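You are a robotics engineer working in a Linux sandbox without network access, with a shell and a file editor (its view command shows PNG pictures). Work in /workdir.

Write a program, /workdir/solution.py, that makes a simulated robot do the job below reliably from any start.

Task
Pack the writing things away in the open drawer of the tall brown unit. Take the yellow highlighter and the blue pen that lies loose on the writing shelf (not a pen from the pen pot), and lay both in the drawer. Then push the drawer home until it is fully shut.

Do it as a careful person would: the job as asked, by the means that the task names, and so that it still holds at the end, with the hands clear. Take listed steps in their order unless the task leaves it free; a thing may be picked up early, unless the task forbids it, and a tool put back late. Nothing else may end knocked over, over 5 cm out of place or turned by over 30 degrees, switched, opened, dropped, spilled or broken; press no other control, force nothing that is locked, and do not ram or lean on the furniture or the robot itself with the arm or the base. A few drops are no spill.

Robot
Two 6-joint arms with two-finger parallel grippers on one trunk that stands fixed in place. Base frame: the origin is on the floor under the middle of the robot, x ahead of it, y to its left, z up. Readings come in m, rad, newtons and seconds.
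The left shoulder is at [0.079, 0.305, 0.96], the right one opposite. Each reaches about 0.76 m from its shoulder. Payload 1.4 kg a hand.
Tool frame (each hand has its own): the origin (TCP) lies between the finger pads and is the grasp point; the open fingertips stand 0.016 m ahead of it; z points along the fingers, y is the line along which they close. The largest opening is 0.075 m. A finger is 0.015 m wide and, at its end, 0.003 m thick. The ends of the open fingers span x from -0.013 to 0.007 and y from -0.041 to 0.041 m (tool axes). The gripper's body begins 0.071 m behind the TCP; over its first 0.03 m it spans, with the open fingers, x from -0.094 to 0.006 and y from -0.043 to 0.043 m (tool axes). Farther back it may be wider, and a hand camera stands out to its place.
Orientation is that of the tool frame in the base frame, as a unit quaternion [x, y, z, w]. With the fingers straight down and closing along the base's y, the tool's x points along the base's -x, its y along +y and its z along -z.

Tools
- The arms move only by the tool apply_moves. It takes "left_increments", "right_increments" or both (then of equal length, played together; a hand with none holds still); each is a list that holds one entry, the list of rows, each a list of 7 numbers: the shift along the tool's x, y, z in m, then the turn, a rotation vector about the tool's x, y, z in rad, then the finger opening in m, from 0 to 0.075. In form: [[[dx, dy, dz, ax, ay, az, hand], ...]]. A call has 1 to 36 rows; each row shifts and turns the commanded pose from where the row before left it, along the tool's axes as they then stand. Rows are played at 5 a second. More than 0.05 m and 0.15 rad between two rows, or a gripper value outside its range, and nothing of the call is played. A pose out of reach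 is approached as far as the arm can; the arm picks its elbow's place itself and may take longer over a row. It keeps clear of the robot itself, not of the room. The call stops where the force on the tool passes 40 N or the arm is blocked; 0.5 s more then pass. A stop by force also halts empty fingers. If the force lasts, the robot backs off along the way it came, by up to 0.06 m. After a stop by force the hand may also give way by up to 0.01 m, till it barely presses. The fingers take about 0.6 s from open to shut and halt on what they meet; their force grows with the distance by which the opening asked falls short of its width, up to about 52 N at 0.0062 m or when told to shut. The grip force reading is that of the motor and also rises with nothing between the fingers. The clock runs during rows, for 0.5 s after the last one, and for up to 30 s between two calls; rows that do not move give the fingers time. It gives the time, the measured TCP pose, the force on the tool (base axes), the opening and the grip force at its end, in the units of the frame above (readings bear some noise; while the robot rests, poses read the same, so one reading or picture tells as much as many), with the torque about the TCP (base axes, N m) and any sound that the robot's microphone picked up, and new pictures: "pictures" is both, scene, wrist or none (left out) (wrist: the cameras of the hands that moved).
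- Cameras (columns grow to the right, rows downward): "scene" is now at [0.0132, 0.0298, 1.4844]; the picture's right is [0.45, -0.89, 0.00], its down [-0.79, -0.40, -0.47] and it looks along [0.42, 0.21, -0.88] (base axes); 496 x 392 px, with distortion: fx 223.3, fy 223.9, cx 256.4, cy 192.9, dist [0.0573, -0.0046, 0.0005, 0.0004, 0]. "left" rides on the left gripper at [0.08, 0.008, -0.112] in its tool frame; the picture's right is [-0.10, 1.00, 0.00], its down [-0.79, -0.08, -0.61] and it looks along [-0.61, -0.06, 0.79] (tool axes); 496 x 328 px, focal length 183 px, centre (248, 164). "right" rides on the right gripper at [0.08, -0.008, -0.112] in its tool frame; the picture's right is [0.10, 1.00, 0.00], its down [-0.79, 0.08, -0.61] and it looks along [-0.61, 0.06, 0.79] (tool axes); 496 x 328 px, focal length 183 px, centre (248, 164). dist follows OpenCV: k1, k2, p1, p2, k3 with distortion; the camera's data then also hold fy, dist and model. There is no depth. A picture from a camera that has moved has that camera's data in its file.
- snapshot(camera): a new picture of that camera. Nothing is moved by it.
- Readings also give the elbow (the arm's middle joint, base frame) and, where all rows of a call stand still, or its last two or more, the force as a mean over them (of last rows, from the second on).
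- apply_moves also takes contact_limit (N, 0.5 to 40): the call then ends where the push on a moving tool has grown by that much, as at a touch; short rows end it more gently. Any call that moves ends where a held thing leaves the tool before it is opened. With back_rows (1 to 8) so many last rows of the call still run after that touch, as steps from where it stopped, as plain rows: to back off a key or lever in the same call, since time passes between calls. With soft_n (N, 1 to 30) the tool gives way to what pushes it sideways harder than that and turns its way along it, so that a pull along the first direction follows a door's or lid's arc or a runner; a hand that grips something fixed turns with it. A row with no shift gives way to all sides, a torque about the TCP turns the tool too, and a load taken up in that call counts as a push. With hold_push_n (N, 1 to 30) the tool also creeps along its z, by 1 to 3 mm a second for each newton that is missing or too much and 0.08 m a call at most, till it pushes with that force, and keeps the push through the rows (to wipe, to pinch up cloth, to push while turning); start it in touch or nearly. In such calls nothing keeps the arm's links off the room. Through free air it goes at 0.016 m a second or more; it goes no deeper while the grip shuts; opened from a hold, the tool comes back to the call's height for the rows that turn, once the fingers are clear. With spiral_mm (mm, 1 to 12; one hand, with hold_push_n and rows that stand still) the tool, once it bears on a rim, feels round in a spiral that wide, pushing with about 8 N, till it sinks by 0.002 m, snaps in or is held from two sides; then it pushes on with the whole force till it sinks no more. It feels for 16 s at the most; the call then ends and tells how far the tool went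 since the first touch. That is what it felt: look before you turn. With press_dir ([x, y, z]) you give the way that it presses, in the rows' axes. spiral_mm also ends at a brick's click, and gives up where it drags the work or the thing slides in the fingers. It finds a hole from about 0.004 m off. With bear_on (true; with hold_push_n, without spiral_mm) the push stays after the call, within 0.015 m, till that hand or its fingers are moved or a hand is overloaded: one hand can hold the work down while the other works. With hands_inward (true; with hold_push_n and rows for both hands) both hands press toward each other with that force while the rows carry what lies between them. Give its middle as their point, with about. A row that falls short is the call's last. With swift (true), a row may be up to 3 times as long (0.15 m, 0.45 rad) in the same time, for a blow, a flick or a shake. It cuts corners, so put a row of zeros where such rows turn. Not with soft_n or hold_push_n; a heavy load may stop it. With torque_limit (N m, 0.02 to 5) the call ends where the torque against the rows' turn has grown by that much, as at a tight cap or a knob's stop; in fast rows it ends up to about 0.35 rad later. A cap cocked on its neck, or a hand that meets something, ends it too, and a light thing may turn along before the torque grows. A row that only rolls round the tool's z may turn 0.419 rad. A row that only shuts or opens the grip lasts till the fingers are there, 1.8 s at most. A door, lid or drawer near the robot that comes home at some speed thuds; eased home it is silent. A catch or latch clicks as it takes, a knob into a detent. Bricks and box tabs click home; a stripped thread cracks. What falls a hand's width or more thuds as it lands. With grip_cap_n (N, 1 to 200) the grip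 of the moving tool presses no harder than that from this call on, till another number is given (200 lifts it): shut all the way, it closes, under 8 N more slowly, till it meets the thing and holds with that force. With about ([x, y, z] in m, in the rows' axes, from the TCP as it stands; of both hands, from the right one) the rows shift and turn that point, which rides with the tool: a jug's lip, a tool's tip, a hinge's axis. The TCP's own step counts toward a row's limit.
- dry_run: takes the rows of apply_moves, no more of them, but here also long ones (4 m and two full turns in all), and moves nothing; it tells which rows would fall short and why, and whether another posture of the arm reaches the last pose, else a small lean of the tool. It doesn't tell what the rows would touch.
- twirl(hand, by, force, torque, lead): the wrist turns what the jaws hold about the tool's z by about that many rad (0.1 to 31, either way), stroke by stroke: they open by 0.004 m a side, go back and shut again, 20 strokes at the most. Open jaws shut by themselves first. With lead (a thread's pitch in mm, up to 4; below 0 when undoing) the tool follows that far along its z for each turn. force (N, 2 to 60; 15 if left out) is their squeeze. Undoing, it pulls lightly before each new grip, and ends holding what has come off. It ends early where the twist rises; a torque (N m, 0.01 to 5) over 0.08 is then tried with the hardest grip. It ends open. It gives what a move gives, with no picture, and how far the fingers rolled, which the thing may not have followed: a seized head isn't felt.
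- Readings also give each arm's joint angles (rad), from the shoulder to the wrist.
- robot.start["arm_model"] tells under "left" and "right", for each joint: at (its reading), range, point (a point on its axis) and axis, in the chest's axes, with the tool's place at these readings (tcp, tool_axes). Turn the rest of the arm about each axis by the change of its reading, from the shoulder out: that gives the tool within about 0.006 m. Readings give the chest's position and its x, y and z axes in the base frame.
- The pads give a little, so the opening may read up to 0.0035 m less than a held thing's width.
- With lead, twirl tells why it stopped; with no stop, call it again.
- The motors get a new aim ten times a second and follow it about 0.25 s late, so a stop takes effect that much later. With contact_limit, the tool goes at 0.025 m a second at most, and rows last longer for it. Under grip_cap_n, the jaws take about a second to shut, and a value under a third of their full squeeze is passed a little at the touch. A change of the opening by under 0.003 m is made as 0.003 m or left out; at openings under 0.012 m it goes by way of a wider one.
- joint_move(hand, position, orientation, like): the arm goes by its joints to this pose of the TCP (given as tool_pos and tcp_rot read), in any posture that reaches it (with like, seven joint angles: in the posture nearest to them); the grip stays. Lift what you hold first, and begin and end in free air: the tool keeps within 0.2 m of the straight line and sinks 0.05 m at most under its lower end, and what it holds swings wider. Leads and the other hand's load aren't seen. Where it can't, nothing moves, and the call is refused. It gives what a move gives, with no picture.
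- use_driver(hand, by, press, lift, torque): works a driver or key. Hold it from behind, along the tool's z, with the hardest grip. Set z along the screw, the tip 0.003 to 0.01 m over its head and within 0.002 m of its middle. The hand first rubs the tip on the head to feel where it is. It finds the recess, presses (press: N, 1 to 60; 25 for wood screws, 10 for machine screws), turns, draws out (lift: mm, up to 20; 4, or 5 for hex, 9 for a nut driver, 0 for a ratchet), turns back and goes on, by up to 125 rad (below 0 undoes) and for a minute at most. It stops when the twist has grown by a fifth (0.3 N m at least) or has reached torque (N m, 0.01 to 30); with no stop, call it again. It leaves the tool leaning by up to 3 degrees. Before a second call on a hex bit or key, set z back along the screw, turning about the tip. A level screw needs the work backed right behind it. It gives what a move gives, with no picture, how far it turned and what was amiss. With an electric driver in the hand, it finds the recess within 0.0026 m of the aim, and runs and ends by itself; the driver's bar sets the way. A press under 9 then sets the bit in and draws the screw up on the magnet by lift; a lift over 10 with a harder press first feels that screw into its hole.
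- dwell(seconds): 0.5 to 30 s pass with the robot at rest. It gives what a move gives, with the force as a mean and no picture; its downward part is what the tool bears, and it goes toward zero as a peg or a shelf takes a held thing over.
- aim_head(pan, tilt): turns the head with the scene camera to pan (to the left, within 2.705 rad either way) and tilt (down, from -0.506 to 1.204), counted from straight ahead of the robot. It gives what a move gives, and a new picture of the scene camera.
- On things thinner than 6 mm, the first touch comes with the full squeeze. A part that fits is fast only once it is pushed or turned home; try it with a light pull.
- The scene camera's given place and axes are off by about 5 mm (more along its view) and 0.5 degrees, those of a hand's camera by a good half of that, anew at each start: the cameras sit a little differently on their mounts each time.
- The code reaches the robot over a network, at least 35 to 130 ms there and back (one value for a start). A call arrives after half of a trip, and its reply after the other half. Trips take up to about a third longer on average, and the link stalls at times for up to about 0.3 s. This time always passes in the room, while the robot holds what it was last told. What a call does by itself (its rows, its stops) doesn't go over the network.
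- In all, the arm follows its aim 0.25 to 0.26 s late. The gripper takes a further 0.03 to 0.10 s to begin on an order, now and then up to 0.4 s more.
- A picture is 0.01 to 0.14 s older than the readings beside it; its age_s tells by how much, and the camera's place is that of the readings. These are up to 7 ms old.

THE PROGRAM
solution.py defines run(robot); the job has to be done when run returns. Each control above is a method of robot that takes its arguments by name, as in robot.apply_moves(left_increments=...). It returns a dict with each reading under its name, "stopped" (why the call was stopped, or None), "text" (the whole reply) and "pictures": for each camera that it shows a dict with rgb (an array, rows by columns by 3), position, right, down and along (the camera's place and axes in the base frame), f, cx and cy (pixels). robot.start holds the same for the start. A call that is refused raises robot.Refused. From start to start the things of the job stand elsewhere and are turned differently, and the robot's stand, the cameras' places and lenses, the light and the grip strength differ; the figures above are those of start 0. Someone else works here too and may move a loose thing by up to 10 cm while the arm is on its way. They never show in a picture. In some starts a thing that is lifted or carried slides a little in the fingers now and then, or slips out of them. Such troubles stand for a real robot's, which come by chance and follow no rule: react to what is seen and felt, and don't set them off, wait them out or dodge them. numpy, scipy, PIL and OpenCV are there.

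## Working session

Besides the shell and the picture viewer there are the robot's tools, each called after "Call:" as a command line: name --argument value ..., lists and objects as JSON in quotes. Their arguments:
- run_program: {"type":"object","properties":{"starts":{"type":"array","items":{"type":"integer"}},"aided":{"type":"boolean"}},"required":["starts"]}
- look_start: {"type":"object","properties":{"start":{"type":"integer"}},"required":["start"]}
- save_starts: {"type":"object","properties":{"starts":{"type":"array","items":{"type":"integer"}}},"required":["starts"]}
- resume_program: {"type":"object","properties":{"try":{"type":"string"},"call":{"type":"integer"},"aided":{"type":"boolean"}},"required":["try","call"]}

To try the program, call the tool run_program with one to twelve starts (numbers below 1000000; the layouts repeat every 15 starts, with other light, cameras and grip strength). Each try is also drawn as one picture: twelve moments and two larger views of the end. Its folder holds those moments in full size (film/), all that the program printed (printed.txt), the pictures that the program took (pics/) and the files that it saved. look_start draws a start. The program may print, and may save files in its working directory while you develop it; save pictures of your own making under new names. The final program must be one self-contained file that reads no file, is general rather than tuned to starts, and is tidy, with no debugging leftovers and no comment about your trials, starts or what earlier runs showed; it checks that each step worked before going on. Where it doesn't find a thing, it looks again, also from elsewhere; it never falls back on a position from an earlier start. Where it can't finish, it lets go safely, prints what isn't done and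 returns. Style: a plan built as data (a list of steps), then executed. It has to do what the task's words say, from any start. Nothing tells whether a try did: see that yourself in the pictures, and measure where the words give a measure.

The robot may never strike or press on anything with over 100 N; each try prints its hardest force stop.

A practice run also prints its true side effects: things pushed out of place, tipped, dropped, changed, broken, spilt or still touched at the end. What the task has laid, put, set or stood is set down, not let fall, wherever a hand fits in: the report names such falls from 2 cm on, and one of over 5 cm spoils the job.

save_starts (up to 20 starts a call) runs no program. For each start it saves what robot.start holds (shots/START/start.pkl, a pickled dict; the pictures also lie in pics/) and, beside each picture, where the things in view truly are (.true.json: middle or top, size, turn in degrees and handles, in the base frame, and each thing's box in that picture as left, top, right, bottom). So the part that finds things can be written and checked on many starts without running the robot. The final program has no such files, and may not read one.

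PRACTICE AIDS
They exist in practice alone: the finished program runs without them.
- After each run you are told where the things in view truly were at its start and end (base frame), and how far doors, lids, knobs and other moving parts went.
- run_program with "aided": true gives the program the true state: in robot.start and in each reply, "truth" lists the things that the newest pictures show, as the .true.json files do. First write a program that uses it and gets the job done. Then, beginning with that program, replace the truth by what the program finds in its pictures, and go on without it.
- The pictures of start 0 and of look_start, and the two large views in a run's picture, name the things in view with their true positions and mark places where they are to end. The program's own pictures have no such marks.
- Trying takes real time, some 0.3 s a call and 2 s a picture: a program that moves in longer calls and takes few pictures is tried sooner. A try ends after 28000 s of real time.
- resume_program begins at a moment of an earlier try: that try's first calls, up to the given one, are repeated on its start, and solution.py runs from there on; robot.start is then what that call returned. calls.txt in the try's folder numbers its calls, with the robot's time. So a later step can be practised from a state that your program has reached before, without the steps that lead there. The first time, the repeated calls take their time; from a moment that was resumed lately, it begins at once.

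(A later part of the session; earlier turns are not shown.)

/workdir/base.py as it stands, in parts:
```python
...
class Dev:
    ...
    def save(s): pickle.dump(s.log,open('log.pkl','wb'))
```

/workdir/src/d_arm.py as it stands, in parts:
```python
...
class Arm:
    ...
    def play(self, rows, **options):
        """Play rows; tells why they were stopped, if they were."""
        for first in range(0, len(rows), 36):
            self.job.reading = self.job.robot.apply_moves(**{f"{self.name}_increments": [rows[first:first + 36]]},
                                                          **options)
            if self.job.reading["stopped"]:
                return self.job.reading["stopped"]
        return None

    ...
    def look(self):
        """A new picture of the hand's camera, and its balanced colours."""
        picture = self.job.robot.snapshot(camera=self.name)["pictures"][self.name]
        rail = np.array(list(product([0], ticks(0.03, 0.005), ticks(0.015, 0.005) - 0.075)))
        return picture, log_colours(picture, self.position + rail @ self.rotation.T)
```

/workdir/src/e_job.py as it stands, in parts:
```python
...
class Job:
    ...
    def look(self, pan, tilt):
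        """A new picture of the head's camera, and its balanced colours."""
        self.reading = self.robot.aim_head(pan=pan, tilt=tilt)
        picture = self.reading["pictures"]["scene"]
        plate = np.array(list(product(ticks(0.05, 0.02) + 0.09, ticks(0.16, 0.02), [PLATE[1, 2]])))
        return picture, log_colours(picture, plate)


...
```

View /workdir/view/final.png

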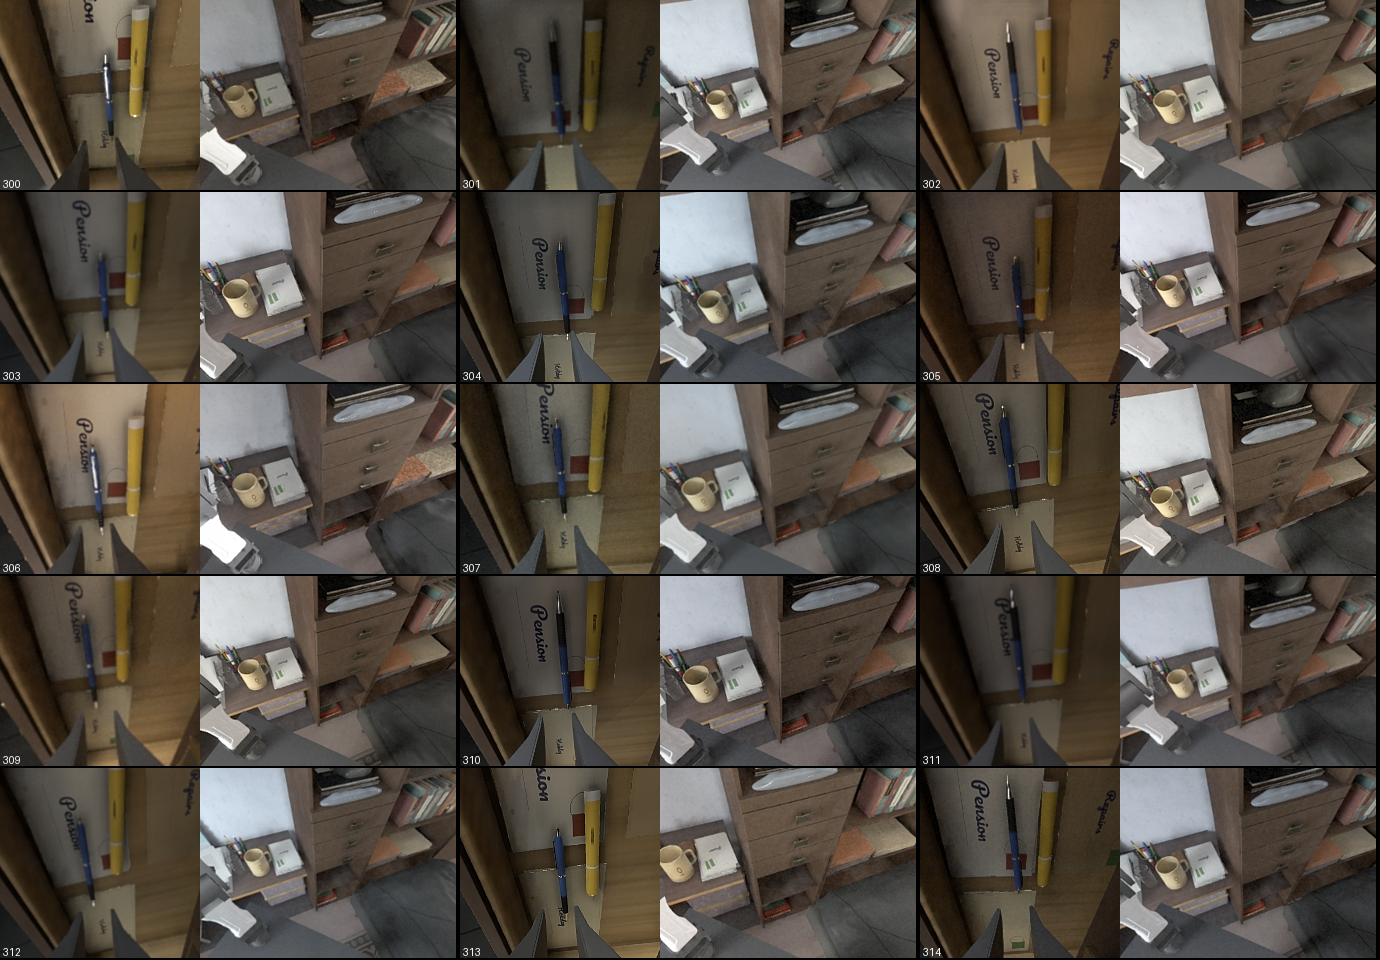

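Call:
resume_program --try "027_start304" --call 81

```text
start 304: the program ran to its end; ended at 167 s after 0 calls; force stops 1, the hardest at 40 N; side effects: none; picture: runs/029_start304/film.png
truly, at the start (base frame, m): pen middle [0.216, 0.401, 0.725], turned -37.0 degrees; desk unit drawer1 top [0.567, 0.032, 0.733], turned -45.0 degrees; highlighter middle [0.389, 0.375, 0.751], turned 45.0 degrees; desk unit bottom drawer middle [0.527, -0.008, 0.756], slid to 0.2 (shut 0.0, open 0.3); envelope middle [0.404, 0.01, 0.735], turned -47.0 degrees; envelope middle [0.503, 0.107, 0.733], turned -44.0 degrees; envelope middle [0.537, -0.127, 0.734], turned -44.0 degrees; envelope middle [0.54, -0.124, 0.733], turned -47.0 degrees; crumpled wrapper middle [0.572, 0.052, 1.151], turned -45.0 degrees; stoneware mug middle [0.304, 0.479, 0.787], turned -30.0 degrees; envelope middle [0.448, 0.405, 0.741], turned 136.0 degrees; envelope middle [0.448, 0.407, 0.742], turned 142.0 degrees; booklet middle [0.446, 0.408, 0.737], turned 136.0 degrees; booklet middle [0.439, 0.409, 0.729], turned 132.0 degrees; envelope middle [0.445, 0.398, 0.725], turned 139.0 degrees; envelope middle [0.448, 0.407, 0.732], turned 142.0 degrees
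truly, at the end (base frame, m): pen middle [0.609, 0.146, 0.741], turned -43.0 degrees; highlighter middle [0.634, 0.235, 0.742], turned -44.0 degrees; desk unit bottom drawer middle [0.669, 0.134, 0.756], slid to -0.0 (shut 0.0, open 0.3); envelope middle [0.686, 0.022, 0.734], turned -44.0 degrees; envelope middle [0.548, 0.154, 0.735], turned -48.0 degrees; faceted glass middle [0.226, 0.587, 0.782], turned 45.0 degrees; desk unit second drawer middle [0.668, 0.133, 0.882], slid to 0.0 (shut 0.0, open 0.3); stoneware mug middle [0.304, 0.479, 0.787], turned -30.0 degrees; booklet middle [0.132, 0.726, 0.786], turned -38.0 degrees; booklet middle [0.133, 0.728, 0.782], turned -38.0 degrees; letter middle [0.135, 0.742, 0.789], its own corners [[-0.026, 0.658, 0.789], [0.161, 0.562, 0.789], [0.295, 0.827, 0.786], [0.109, 0.922, 0.785]], 100% lying open; pen middle [0.308, 0.662, 0.795], turned -17.0 degrees; pencil middle [0.344, 0.623, 0.809], turned 106.0 degrees; booklet middle [0.124, 0.744, 0.774], turned -45.0 degrees; booklet middle [0.124, 0.738, 0.763], turned -44.0 degrees; marker pen middle [0.322, 0.644, 0.791], turned 152.0 degrees
truly, parts that move: desk unit bottom drawer slides from 0 (shut) to 300 (open) mm: 200 at the start, 0 to 200.6 on the way, -0 at the end; desk unit top drawer slides from 0 (shut) to 300 (open) mm: 0 at the start, 0 to 0 on the way, 0 at the end; desk unit second drawer slides from 0 (shut) to 300 (open) mm: 0 at the start, 0 to 0 on the way, 0 at the end
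stopped in row 8 (right hand): the force on the tool changed by as much as was asked; the commanded pose now lies on the row's line, as far along as the tool got [0.5928, -0.0495, 0.7755] None
```

Call:
resume_program --try "027_start304" --call 80

```text
start 304: the program ran to its end; ended at 164 s after 0 calls; force stops 1, the hardest at 40 N; side effects: none; picture: runs/030_start304/film.png
truly, at the start (base frame, m): pen middle [0.216, 0.401, 0.725], turned -37.0 degrees; desk unit drawer1 top [0.567, 0.032, 0.733], turned -45.0 degrees; highlighter middle [0.389, 0.375, 0.751], turned 45.0 degrees; desk unit bottom drawer middle [0.527, -0.008, 0.756], slid to 0.2 (shut 0.0, open 0.3); envelope middle [0.404, 0.01, 0.735], turned -47.0 degrees; envelope middle [0.503, 0.107, 0.733], turned -44.0 degrees; envelope middle [0.537, -0.127, 0.734], turned -44.0 degrees; envelope middle [0.54, -0.124, 0.733], turned -47.0 degrees; crumpled wrapper middle [0.572, 0.052, 1.151], turned -45.0 degrees; stoneware mug middle [0.304, 0.479, 0.787], turned -30.0 degrees; envelope middle [0.448, 0.405, 0.741], turned 136.0 degrees; envelope middle [0.448, 0.407, 0.742], turned 142.0 degrees; booklet middle [0.446, 0.408, 0.737], turned 136.0 degrees; booklet middle [0.439, 0.409, 0.729], turned 132.0 degrees; envelope middle [0.445, 0.398, 0.725], turned 139.0 degrees; envelope middle [0.448, 0.407, 0.732], turned 142.0 degrees
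truly, at the end (base frame, m): pen middle [0.609, 0.146, 0.741], turned -43.0 degrees; highlighter middle [0.634, 0.235, 0.742], turned -44.0 degrees; desk unit bottom drawer middle [0.669, 0.134, 0.756], slid to 0.0 (shut 0.0, open 0.3); envelope middle [0.686, 0.022, 0.734], turned -44.0 degrees; envelope middle [0.548, 0.154, 0.735], turned -48.0 degrees; faceted glass middle [0.226, 0.587, 0.782], turned 45.0 degrees; desk unit second drawer middle [0.668, 0.133, 0.882], slid to 0.0 (shut 0.0, open 0.3); stoneware mug middle [0.304, 0.479, 0.787], turned -30.0 degrees; booklet middle [0.132, 0.726, 0.786], turned -38.0 degrees; booklet middle [0.133, 0.728, 0.782], turned -38.0 degrees; letter middle [0.135, 0.742, 0.789], its own corners [[-0.026, 0.658, 0.789], [0.161, 0.562, 0.789], [0.295, 0.827, 0.786], [0.109, 0.922, 0.785]], 100% lying open; pen middle [0.308, 0.662, 0.795], turned -17.0 degrees; pencil middle [0.344, 0.623, 0.809], turned 106.0 degrees; booklet middle [0.124, 0.744, 0.774], turned -45.0 degrees; booklet middle [0.124, 0.738, 0.763], turned -44.0 degrees; marker pen middle [0.322, 0.644, 0.791], turned 152.0 degrees
truly, parts that move: desk unit bottom drawer slides from 0 (shut) to 300 (open) mm: 200 at the start, 0 to 200.6 on the way, 0 at the end; desk unit top drawer slides from 0 (shut) to 300 (open) mm: 0 at the start, 0 to 0 on the way, 0 at the end; desk unit second drawer slides from 0 (shut) to 300 (open) mm: 0 at the start, 0 to 0 on the way, 0 at the end
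stopped in row 19 (right hand): the force on the tool changed by as much as was asked; the commanded pose now lies on the row's line, as far along as the tool got [0.5922, -0.0483, 0.7789] thud
```

```bash
cd /workdir && sed 's/ s / /; s/apply_moves/M/; s/dry_run/d/; s/snapshot/S/; s/aim_head/H/' runs/027_start304/calls.txt | tr '\n' ';'; cat > solution.py <<'E'
def run(robot):
    s = robot.start
    print(s["stopped"], s["left_tool_pos"], s["right_tool_pos"], s.get("heard"))
E
```

```text
1 0.1 d;2 4.2 M;3 5.3 H;4 8.1 d;5 12.5 M;6 13.6 H;7 14.2 S;8 14.8 d;9 15.8 M;10 16.9 H;11 17.9 d;12 21.1 M;13 21.2 S;14 22.1 d;15 23.9 M;16 24.0 S;17 24.9 d;18 26.3 M;19 26.4 S;20 27.3 d;21 28.3 M;22 30.8 M;23 33.2 M;24 33.3 S;25 34.3 M;26 35.9 M;27 37.9 M;28 41.6 d;29 48.7 M;30 48.8 S;31 51.0 d;32 54.2 M;33 57.9 M;34 59.0 M;35 61.0 M;36 62.4 M;37 63.7 M;38 65.2 d;39 67.0 M;40 67.1 S;41 67.5 S;42 70.4 d;43 76.2 M;44 77.3 H;45 78.5 d;46 81.9 M;47 82.0 S;48 83.0 d;49 84.9 M;50 85.0 S;51 86.8 d;52 90.0 M;53 90.1 S;54 91.8 d;55 98.0 M;56 102.0 M;57 102.2 S;58 103.2 M;59 104.8 M;60 107.2 M;61 112.0 d;62 117.2 M;63 117.3 S;64 119.3 d;65 121.9 M;66 125.6 M;67 126.4 M;68 128.1 M;69 129.5 M;70 130.5 M;71 131.5 d;72 133.2 M;73 133.2 S;74 137.6 d;75 143.4 M;76 143.8 d;77 147.6 M;78 155.4 M;79 160.0 M;80 164.4 M;81 166.6 M;82 169.0 M;83 170.1 M;84 172.9 d;85 178.9 M;86 180.1 H;
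```

Call:
resume_program --try "027_start304" --call 43

```text
start 304: the program ran to its end; ended at 76 s after 0 calls; force stops 1, the hardest at 40 N; side effects: none; picture: runs/031_start304/film.png
truly, at the start (base frame, m): pen middle [0.216, 0.401, 0.725], turned -37.0 degrees; desk unit drawer1 top [0.567, 0.032, 0.733], turned -45.0 degrees; highlighter middle [0.389, 0.375, 0.751], turned 45.0 degrees; desk unit bottom drawer middle [0.527, -0.008, 0.756], slid to 0.2 (shut 0.0, open 0.3); envelope middle [0.404, 0.01, 0.735], turned -47.0 degrees; envelope middle [0.503, 0.107, 0.733], turned -44.0 degrees; envelope middle [0.537, -0.127, 0.734], turned -44.0 degrees; envelope middle [0.54, -0.124, 0.733], turned -47.0 degrees; crumpled wrapper middle [0.572, 0.052, 1.151], turned -45.0 degrees; stoneware mug middle [0.304, 0.479, 0.787], turned -30.0 degrees; envelope middle [0.448, 0.405, 0.741], turned 136.0 degrees; envelope middle [0.448, 0.407, 0.742], turned 142.0 degrees; booklet middle [0.446, 0.408, 0.737], turned 136.0 degrees; booklet middle [0.439, 0.409, 0.729], turned 132.0 degrees; envelope middle [0.445, 0.398, 0.725], turned 139.0 degrees; envelope middle [0.448, 0.407, 0.732], turned 142.0 degrees
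truly, at the end (base frame, m): pen middle [0.216, 0.401, 0.725], turned -37.0 degrees; desk unit drawer1 top [0.567, 0.032, 0.733], turned -45.0 degrees; highlighter middle [0.45, 0.05, 0.741], turned -47.0 degrees; desk unit bottom drawer middle [0.527, -0.008, 0.756], slid to 0.2003 (shut 0.0, open 0.3); faceted glass middle [0.226, 0.587, 0.782], turned 45.0 degrees; stoneware mug middle [0.304, 0.479, 0.787], turned -30.0 degrees; booklet middle [0.132, 0.726, 0.786], turned -38.0 degrees; booklet middle [0.133, 0.728, 0.782], turned -38.0 degrees; letter middle [0.135, 0.742, 0.789], its own corners [[-0.026, 0.658, 0.789], [0.161, 0.562, 0.789], [0.295, 0.827, 0.786], [0.109, 0.922, 0.785]], 100% lying open; pen middle [0.308, 0.662, 0.795], turned -17.0 degrees; pencil middle [0.344, 0.623, 0.809], turned 106.0 degrees; booklet middle [0.124, 0.744, 0.774], turned -45.0 degrees; booklet middle [0.124, 0.738, 0.763], turned -44.0 degrees; marker pen middle [0.322, 0.644, 0.791], turned 152.0 degrees; booklet middle [0.126, 0.739, 0.745], turned -44.0 degrees; pencil middle [0.327, 0.685, 0.809], turned -75.0 degrees
truly, parts that move: desk unit bottom drawer slides from 0 (shut) to 300 (open) mm: 200 at the start, 200 to 200.3 on the way, 200.3 at the end; desk unit top drawer slides from 0 (shut) to 300 (open) mm: 0 at the start, 0 to 0 on the way, 0 at the end; desk unit second drawer slides from 0 (shut) to 300 (open) mm: 0 at the start, 0 to 0 on the way, 0 at the end
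None [0.1003, 0.5215, 0.9559] [0.2398, -0.4204, 0.9979] None
```

Call:
resume_program --try "027_start304" --call 34

```text
start 304: the program ran to its end; ended at 59 s after 0 calls; force stops 1, the hardest at 40 N; side effects: highlighter is still touched; envelope n9 is still touched; picture: runs/032_start304/film.png
truly, at the start (base frame, m): pen middle [0.216, 0.401, 0.725], turned -37.0 degrees; desk unit drawer1 top [0.567, 0.032, 0.733], turned -45.0 degrees; highlighter middle [0.389, 0.375, 0.751], turned 45.0 degrees; desk unit bottom drawer middle [0.527, -0.008, 0.756], slid to 0.2 (shut 0.0, open 0.3); envelope middle [0.404, 0.01, 0.735], turned -47.0 degrees; envelope middle [0.503, 0.107, 0.733], turned -44.0 degrees; envelope middle [0.537, -0.127, 0.734], turned -44.0 degrees; envelope middle [0.54, -0.124, 0.733], turned -47.0 degrees; crumpled wrapper middle [0.572, 0.052, 1.151], turned -45.0 degrees; stoneware mug middle [0.304, 0.479, 0.787], turned -30.0 degrees; envelope middle [0.448, 0.405, 0.741], turned 136.0 degrees; envelope middle [0.448, 0.407, 0.742], turned 142.0 degrees; booklet middle [0.446, 0.408, 0.737], turned 136.0 degrees; booklet middle [0.439, 0.409, 0.729], turned 132.0 degrees; envelope middle [0.445, 0.398, 0.725], turned 139.0 degrees; envelope middle [0.448, 0.407, 0.732], turned 142.0 degrees
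truly, at the end (base frame, m): pen middle [0.216, 0.401, 0.725], turned -37.0 degrees; highlighter middle [0.443, 0.041, 0.746], turned -45.0 degrees; desk unit bottom drawer middle [0.527, -0.008, 0.756], slid to 0.2 (shut 0.0, open 0.3); envelope middle [0.404, 0.01, 0.736], turned -47.0 degrees; envelope middle [0.503, 0.107, 0.733], turned -44.0 degrees; envelope middle [0.54, -0.124, 0.733], turned -47.0 degrees; envelope middle [0.537, -0.127, 0.734], turned -44.0 degrees; desk unit second drawer middle [0.668, 0.133, 0.882], slid to 0.0 (shut 0.0, open 0.3); desk unit top drawer middle [0.668, 0.134, 1.01], slid to 0.0 (shut 0.0, open 0.3); envelope middle [0.445, 0.398, 0.725], turned 139.0 degrees; envelope middle [0.445, 0.403, 0.741], turned 136.0 degrees; envelope middle [0.446, 0.405, 0.742], turned 141.0 degrees; envelope middle [0.448, 0.407, 0.732], turned 142.0 degrees; booklet middle [0.446, 0.408, 0.737], turned 136.0 degrees; booklet middle [0.439, 0.409, 0.729], turned 132.0 degrees; booklet middle [0.442, 0.413, 0.722], turned 135.0 degrees
truly, parts that move: desk unit bottom drawer slides from 0 (shut) to 300 (open) mm: 200 at the start, 200 to 200 on the way, 200 at the end; desk unit top drawer slides from 0 (shut) to 300 (open) mm: 0 at the start, 0 to 0 on the way, 0 at the end; desk unit second drawer slides from 0 (shut) to 300 (open) mm: 0 at the start, 0 to 0 on the way, 0 at the end
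None [0.4503, 0.0182, 0.7591] [0.2398, -0.4205, 0.9979] None
```

Call:
resume_program --try "027_start304" --call 33

```text
start 304: the program ran to its end; ended at 58 s after 0 calls; force stops 1, the hardest at 40 N; side effects: highlighter is still touched; envelope n9 is still touched; picture: runs/033_start304/film.png
truly, at the start (base frame, m): pen middle [0.216, 0.401, 0.725], turned -37.0 degrees; desk unit drawer1 top [0.567, 0.032, 0.733], turned -45.0 degrees; highlighter middle [0.389, 0.375, 0.751], turned 45.0 degrees; desk unit bottom drawer middle [0.527, -0.008, 0.756], slid to 0.2 (shut 0.0, open 0.3); envelope middle [0.404, 0.01, 0.735], turned -47.0 degrees; envelope middle [0.503, 0.107, 0.733], turned -44.0 degrees; envelope middle [0.537, -0.127, 0.734], turned -44.0 degrees; envelope middle [0.54, -0.124, 0.733], turned -47.0 degrees; crumpled wrapper middle [0.572, 0.052, 1.151], turned -45.0 degrees; stoneware mug middle [0.304, 0.479, 0.787], turned -30.0 degrees; envelope middle [0.448, 0.405, 0.741], turned 136.0 degrees; envelope middle [0.448, 0.407, 0.742], turned 142.0 degrees; booklet middle [0.446, 0.408, 0.737], turned 136.0 degrees; booklet middle [0.439, 0.409, 0.729], turned 132.0 degrees; envelope middle [0.445, 0.398, 0.725], turned 139.0 degrees; envelope middle [0.448, 0.407, 0.732], turned 142.0 degrees
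truly, at the end (base frame, m): pen middle [0.216, 0.401, 0.725], turned -37.0 degrees; highlighter middle [0.443, 0.041, 0.746], turned -45.0 degrees; desk unit bottom drawer middle [0.527, -0.008, 0.756], slid to 0.2 (shut 0.0, open 0.3); envelope middle [0.404, 0.01, 0.736], turned -47.0 degrees; envelope middle [0.503, 0.107, 0.733], turned -44.0 degrees; envelope middle [0.54, -0.124, 0.733], turned -47.0 degrees; envelope middle [0.537, -0.127, 0.734], turned -44.0 degrees; desk unit second drawer middle [0.668, 0.133, 0.882], slid to 0.0 (shut 0.0, open 0.3); desk unit top drawer middle [0.668, 0.134, 1.01], slid to 0.0 (shut 0.0, open 0.3); envelope middle [0.445, 0.398, 0.725], turned 139.0 degrees; envelope middle [0.445, 0.403, 0.741], turned 136.0 degrees; envelope middle [0.446, 0.405, 0.742], turned 141.0 degrees; envelope middle [0.448, 0.407, 0.732], turned 142.0 degrees; booklet middle [0.446, 0.408, 0.737], turned 136.0 degrees; booklet middle [0.439, 0.409, 0.729], turned 132.0 degrees; booklet middle [0.442, 0.413, 0.722], turned 135.0 degrees
truly, parts that move: desk unit bottom drawer slides from 0 (shut) to 300 (open) mm: 200 at the start, 200 to 200 on the way, 200 at the end; desk unit top drawer slides from 0 (shut) to 300 (open) mm: 0 at the start, 0 to 0 on the way, 0 at the end; desk unit second drawer slides from 0 (shut) to 300 (open) mm: 0 at the start, 0 to 0 on the way, 0 at the end
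None [0.4501, 0.0181, 0.7583] [0.2398, -0.4205, 0.9979] None
```

Call:
resume_program --try "027_start304" --call 23

```text
start 304: the program ran to its end; ended at 33 s after 0 calls; force stops 1, the hardest at 40 N; side effects: none; picture: runs/034_start304/film.png
truly, at the start (base frame, m): pen middle [0.216, 0.401, 0.725], turned -37.0 degrees; desk unit drawer1 top [0.567, 0.032, 0.733], turned -45.0 degrees; highlighter middle [0.389, 0.375, 0.751], turned 45.0 degrees; desk unit bottom drawer middle [0.527, -0.008, 0.756], slid to 0.2 (shut 0.0, open 0.3); envelope middle [0.404, 0.01, 0.735], turned -47.0 degrees; envelope middle [0.503, 0.107, 0.733], turned -44.0 degrees; envelope middle [0.537, -0.127, 0.734], turned -44.0 degrees; envelope middle [0.54, -0.124, 0.733], turned -47.0 degrees; crumpled wrapper middle [0.572, 0.052, 1.151], turned -45.0 degrees; stoneware mug middle [0.304, 0.479, 0.787], turned -30.0 degrees; envelope middle [0.448, 0.405, 0.741], turned 136.0 degrees; envelope middle [0.448, 0.407, 0.742], turned 142.0 degrees; booklet middle [0.446, 0.408, 0.737], turned 136.0 degrees; booklet middle [0.439, 0.409, 0.729], turned 132.0 degrees; envelope middle [0.445, 0.398, 0.725], turned 139.0 degrees; envelope middle [0.448, 0.407, 0.732], turned 142.0 degrees
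truly, at the end (base frame, m): pen middle [0.216, 0.401, 0.725], turned -37.0 degrees; desk unit drawer1 top [0.567, 0.032, 0.733], turned -45.0 degrees; highlighter middle [0.388, 0.374, 0.751], turned 45.0 degrees; desk unit bottom drawer middle [0.527, -0.008, 0.756], slid to 0.2 (shut 0.0, open 0.3); envelope middle [0.445, 0.403, 0.741], turned 136.0 degrees; envelope middle [0.446, 0.405, 0.742], turned 141.0 degrees; booklet middle [0.439, 0.409, 0.729], turned 132.0 degrees; booklet middle [0.446, 0.408, 0.737], turned 136.0 degrees; envelope middle [0.445, 0.398, 0.725], turned 139.0 degrees; envelope middle [0.448, 0.407, 0.732], turned 142.0 degrees; booklet middle [0.442, 0.413, 0.722], turned 135.0 degrees; stoneware mug middle [0.304, 0.479, 0.787], turned -30.0 degrees; wallet middle [0.417, 0.559, 0.729], turned 55.0 degrees; pencil middle [0.344, 0.623, 0.809], turned 106.0 degrees; faceted glass middle [0.226, 0.587, 0.782], turned 45.0 degrees; pen middle [0.363, 0.648, 0.795], turned 164.0 degrees
truly, parts that move: desk unit bottom drawer slides from 0 (shut) to 300 (open) mm: 200 at the start, 200 to 200 on the way, 200 at the end; desk unit top drawer slides from 0 (shut) to 300 (open) mm: 0 at the start, 0 to 0 on the way, 0 at the end
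stopped in row 9 (left hand): the force on the tool changed by as much as was asked; the commanded pose now lies on the row's line, as far along as the tool got [0.3986, 0.3866, 0.7607] [0.2398, -0.4205, 0.9979] None
```

Call:
resume_program --try "027_start304" --call 22

```text
start 304: the program ran to its end; ended at 31 s after 0 calls; force stops 1, the hardest at 40 N; side effects: none; picture: runs/035_start304/film.png
truly, at the start (base frame, m): pen middle [0.216, 0.401, 0.725], turned -37.0 degrees; desk unit drawer1 top [0.567, 0.032, 0.733], turned -45.0 degrees; highlighter middle [0.389, 0.375, 0.751], turned 45.0 degrees; desk unit bottom drawer middle [0.527, -0.008, 0.756], slid to 0.2 (shut 0.0, open 0.3); envelope middle [0.404, 0.01, 0.735], turned -47.0 degrees; envelope middle [0.503, 0.107, 0.733], turned -44.0 degrees; envelope middle [0.537, -0.127, 0.734], turned -44.0 degrees; envelope middle [0.54, -0.124, 0.733], turned -47.0 degrees; crumpled wrapper middle [0.572, 0.052, 1.151], turned -45.0 degrees; stoneware mug middle [0.304, 0.479, 0.787], turned -30.0 degrees; envelope middle [0.448, 0.405, 0.741], turned 136.0 degrees; envelope middle [0.448, 0.407, 0.742], turned 142.0 degrees; booklet middle [0.446, 0.408, 0.737], turned 136.0 degrees; booklet middle [0.439, 0.409, 0.729], turned 132.0 degrees; envelope middle [0.445, 0.398, 0.725], turned 139.0 degrees; envelope middle [0.448, 0.407, 0.732], turned 142.0 degrees
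truly, at the end (base frame, m): pen middle [0.216, 0.401, 0.725], turned -37.0 degrees; desk unit drawer1 top [0.567, 0.032, 0.733], turned -45.0 degrees; highlighter middle [0.388, 0.374, 0.751], turned 45.0 degrees; desk unit bottom drawer middle [0.527, -0.008, 0.756], slid to 0.2 (shut 0.0, open 0.3); envelope middle [0.445, 0.403, 0.741], turned 136.0 degrees; envelope middle [0.446, 0.405, 0.742], turned 141.0 degrees; booklet middle [0.439, 0.409, 0.729], turned 132.0 degrees; booklet middle [0.446, 0.408, 0.737], turned 136.0 degrees; envelope middle [0.445, 0.398, 0.725], turned 139.0 degrees; envelope middle [0.448, 0.407, 0.732], turned 142.0 degrees; booklet middle [0.442, 0.413, 0.722], turned 135.0 degrees; stoneware mug middle [0.304, 0.479, 0.787], turned -30.0 degrees; wallet middle [0.417, 0.559, 0.729], turned 55.0 degrees; pencil middle [0.344, 0.623, 0.809], turned 106.0 degrees; faceted glass middle [0.226, 0.587, 0.782], turned 45.0 degrees; pen middle [0.363, 0.648, 0.795], turned 164.0 degrees
truly, parts that move: desk unit bottom drawer slides from 0 (shut) to 300 (open) mm: 200 at the start, 200 to 200 on the way, 200 at the end; desk unit top drawer slides from 0 (shut) to 300 (open) mm: 0 at the start, 0 to 0 on the way, 0 at the end
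stopped in row 10 (left hand): the force on the tool passed its limit at 40 N (the readings are from after the stop); the commanded pose is now the measured one [0.3997, 0.3868, 0.7606] [0.2398, -0.4205, 0.9979] None
```

```bash
cd /workdir && cp final_solution.keep solution.py && rm final_solution.keep && md5sum solution.py runs/027_start300/solution.py runs/028_start314/solution.py && python3 -c "import solution; print(len(solution.PLAN), 'steps')" && grep -h "Could not" runs/027_*/printed.txt runs/028_*/printed.txt; python3 - <<'E'
import glob
from PIL import Image
import numpy as np
fs=sorted(glob.glob('/workdir/runs/027_start306/pics/*_left.png'))
print([f[-12:-9] for f in fs])
sel=[f for f in fs if int(f[-12:-9])>=63][:3]
Image.fromarray(np.hstack([np.array(Image.open(f).convert('RGB')) for f in sel])).save('/workdir/view/a.png'); print(sel)
E
```

```text
b8e0807da8239cf61408a9c22a8249f4  solution.py
b8e0807da8239cf61408a9c22a8249f4  runs/027_start300/solution.py
b8e0807da8239cf61408a9c22a8249f4  runs/028_start314/solution.py
20 steps
Could not carry the pen to the drawer: the left arm did not arrive (stopped in row 4 (left hand): the held thing left the tool; the commanded pose is now the measured one).
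['000', '007', '013', '017', '020', '027', '035', '048', '049', '056', '060', '063', '068', '076', '079', '083', '086', '091', '099', '111']
['/workdir/runs/027_start306/pics/063_left.png', '/workdir/runs/027_start306/pics/068_left.png', '/workdir/runs/027_start306/pics/076_left.png']
```

View /workdir/view/a.png

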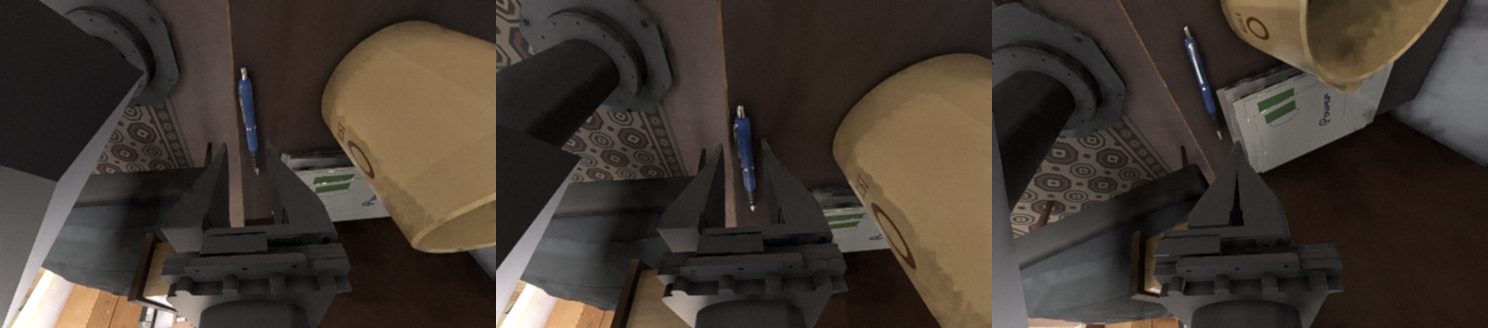

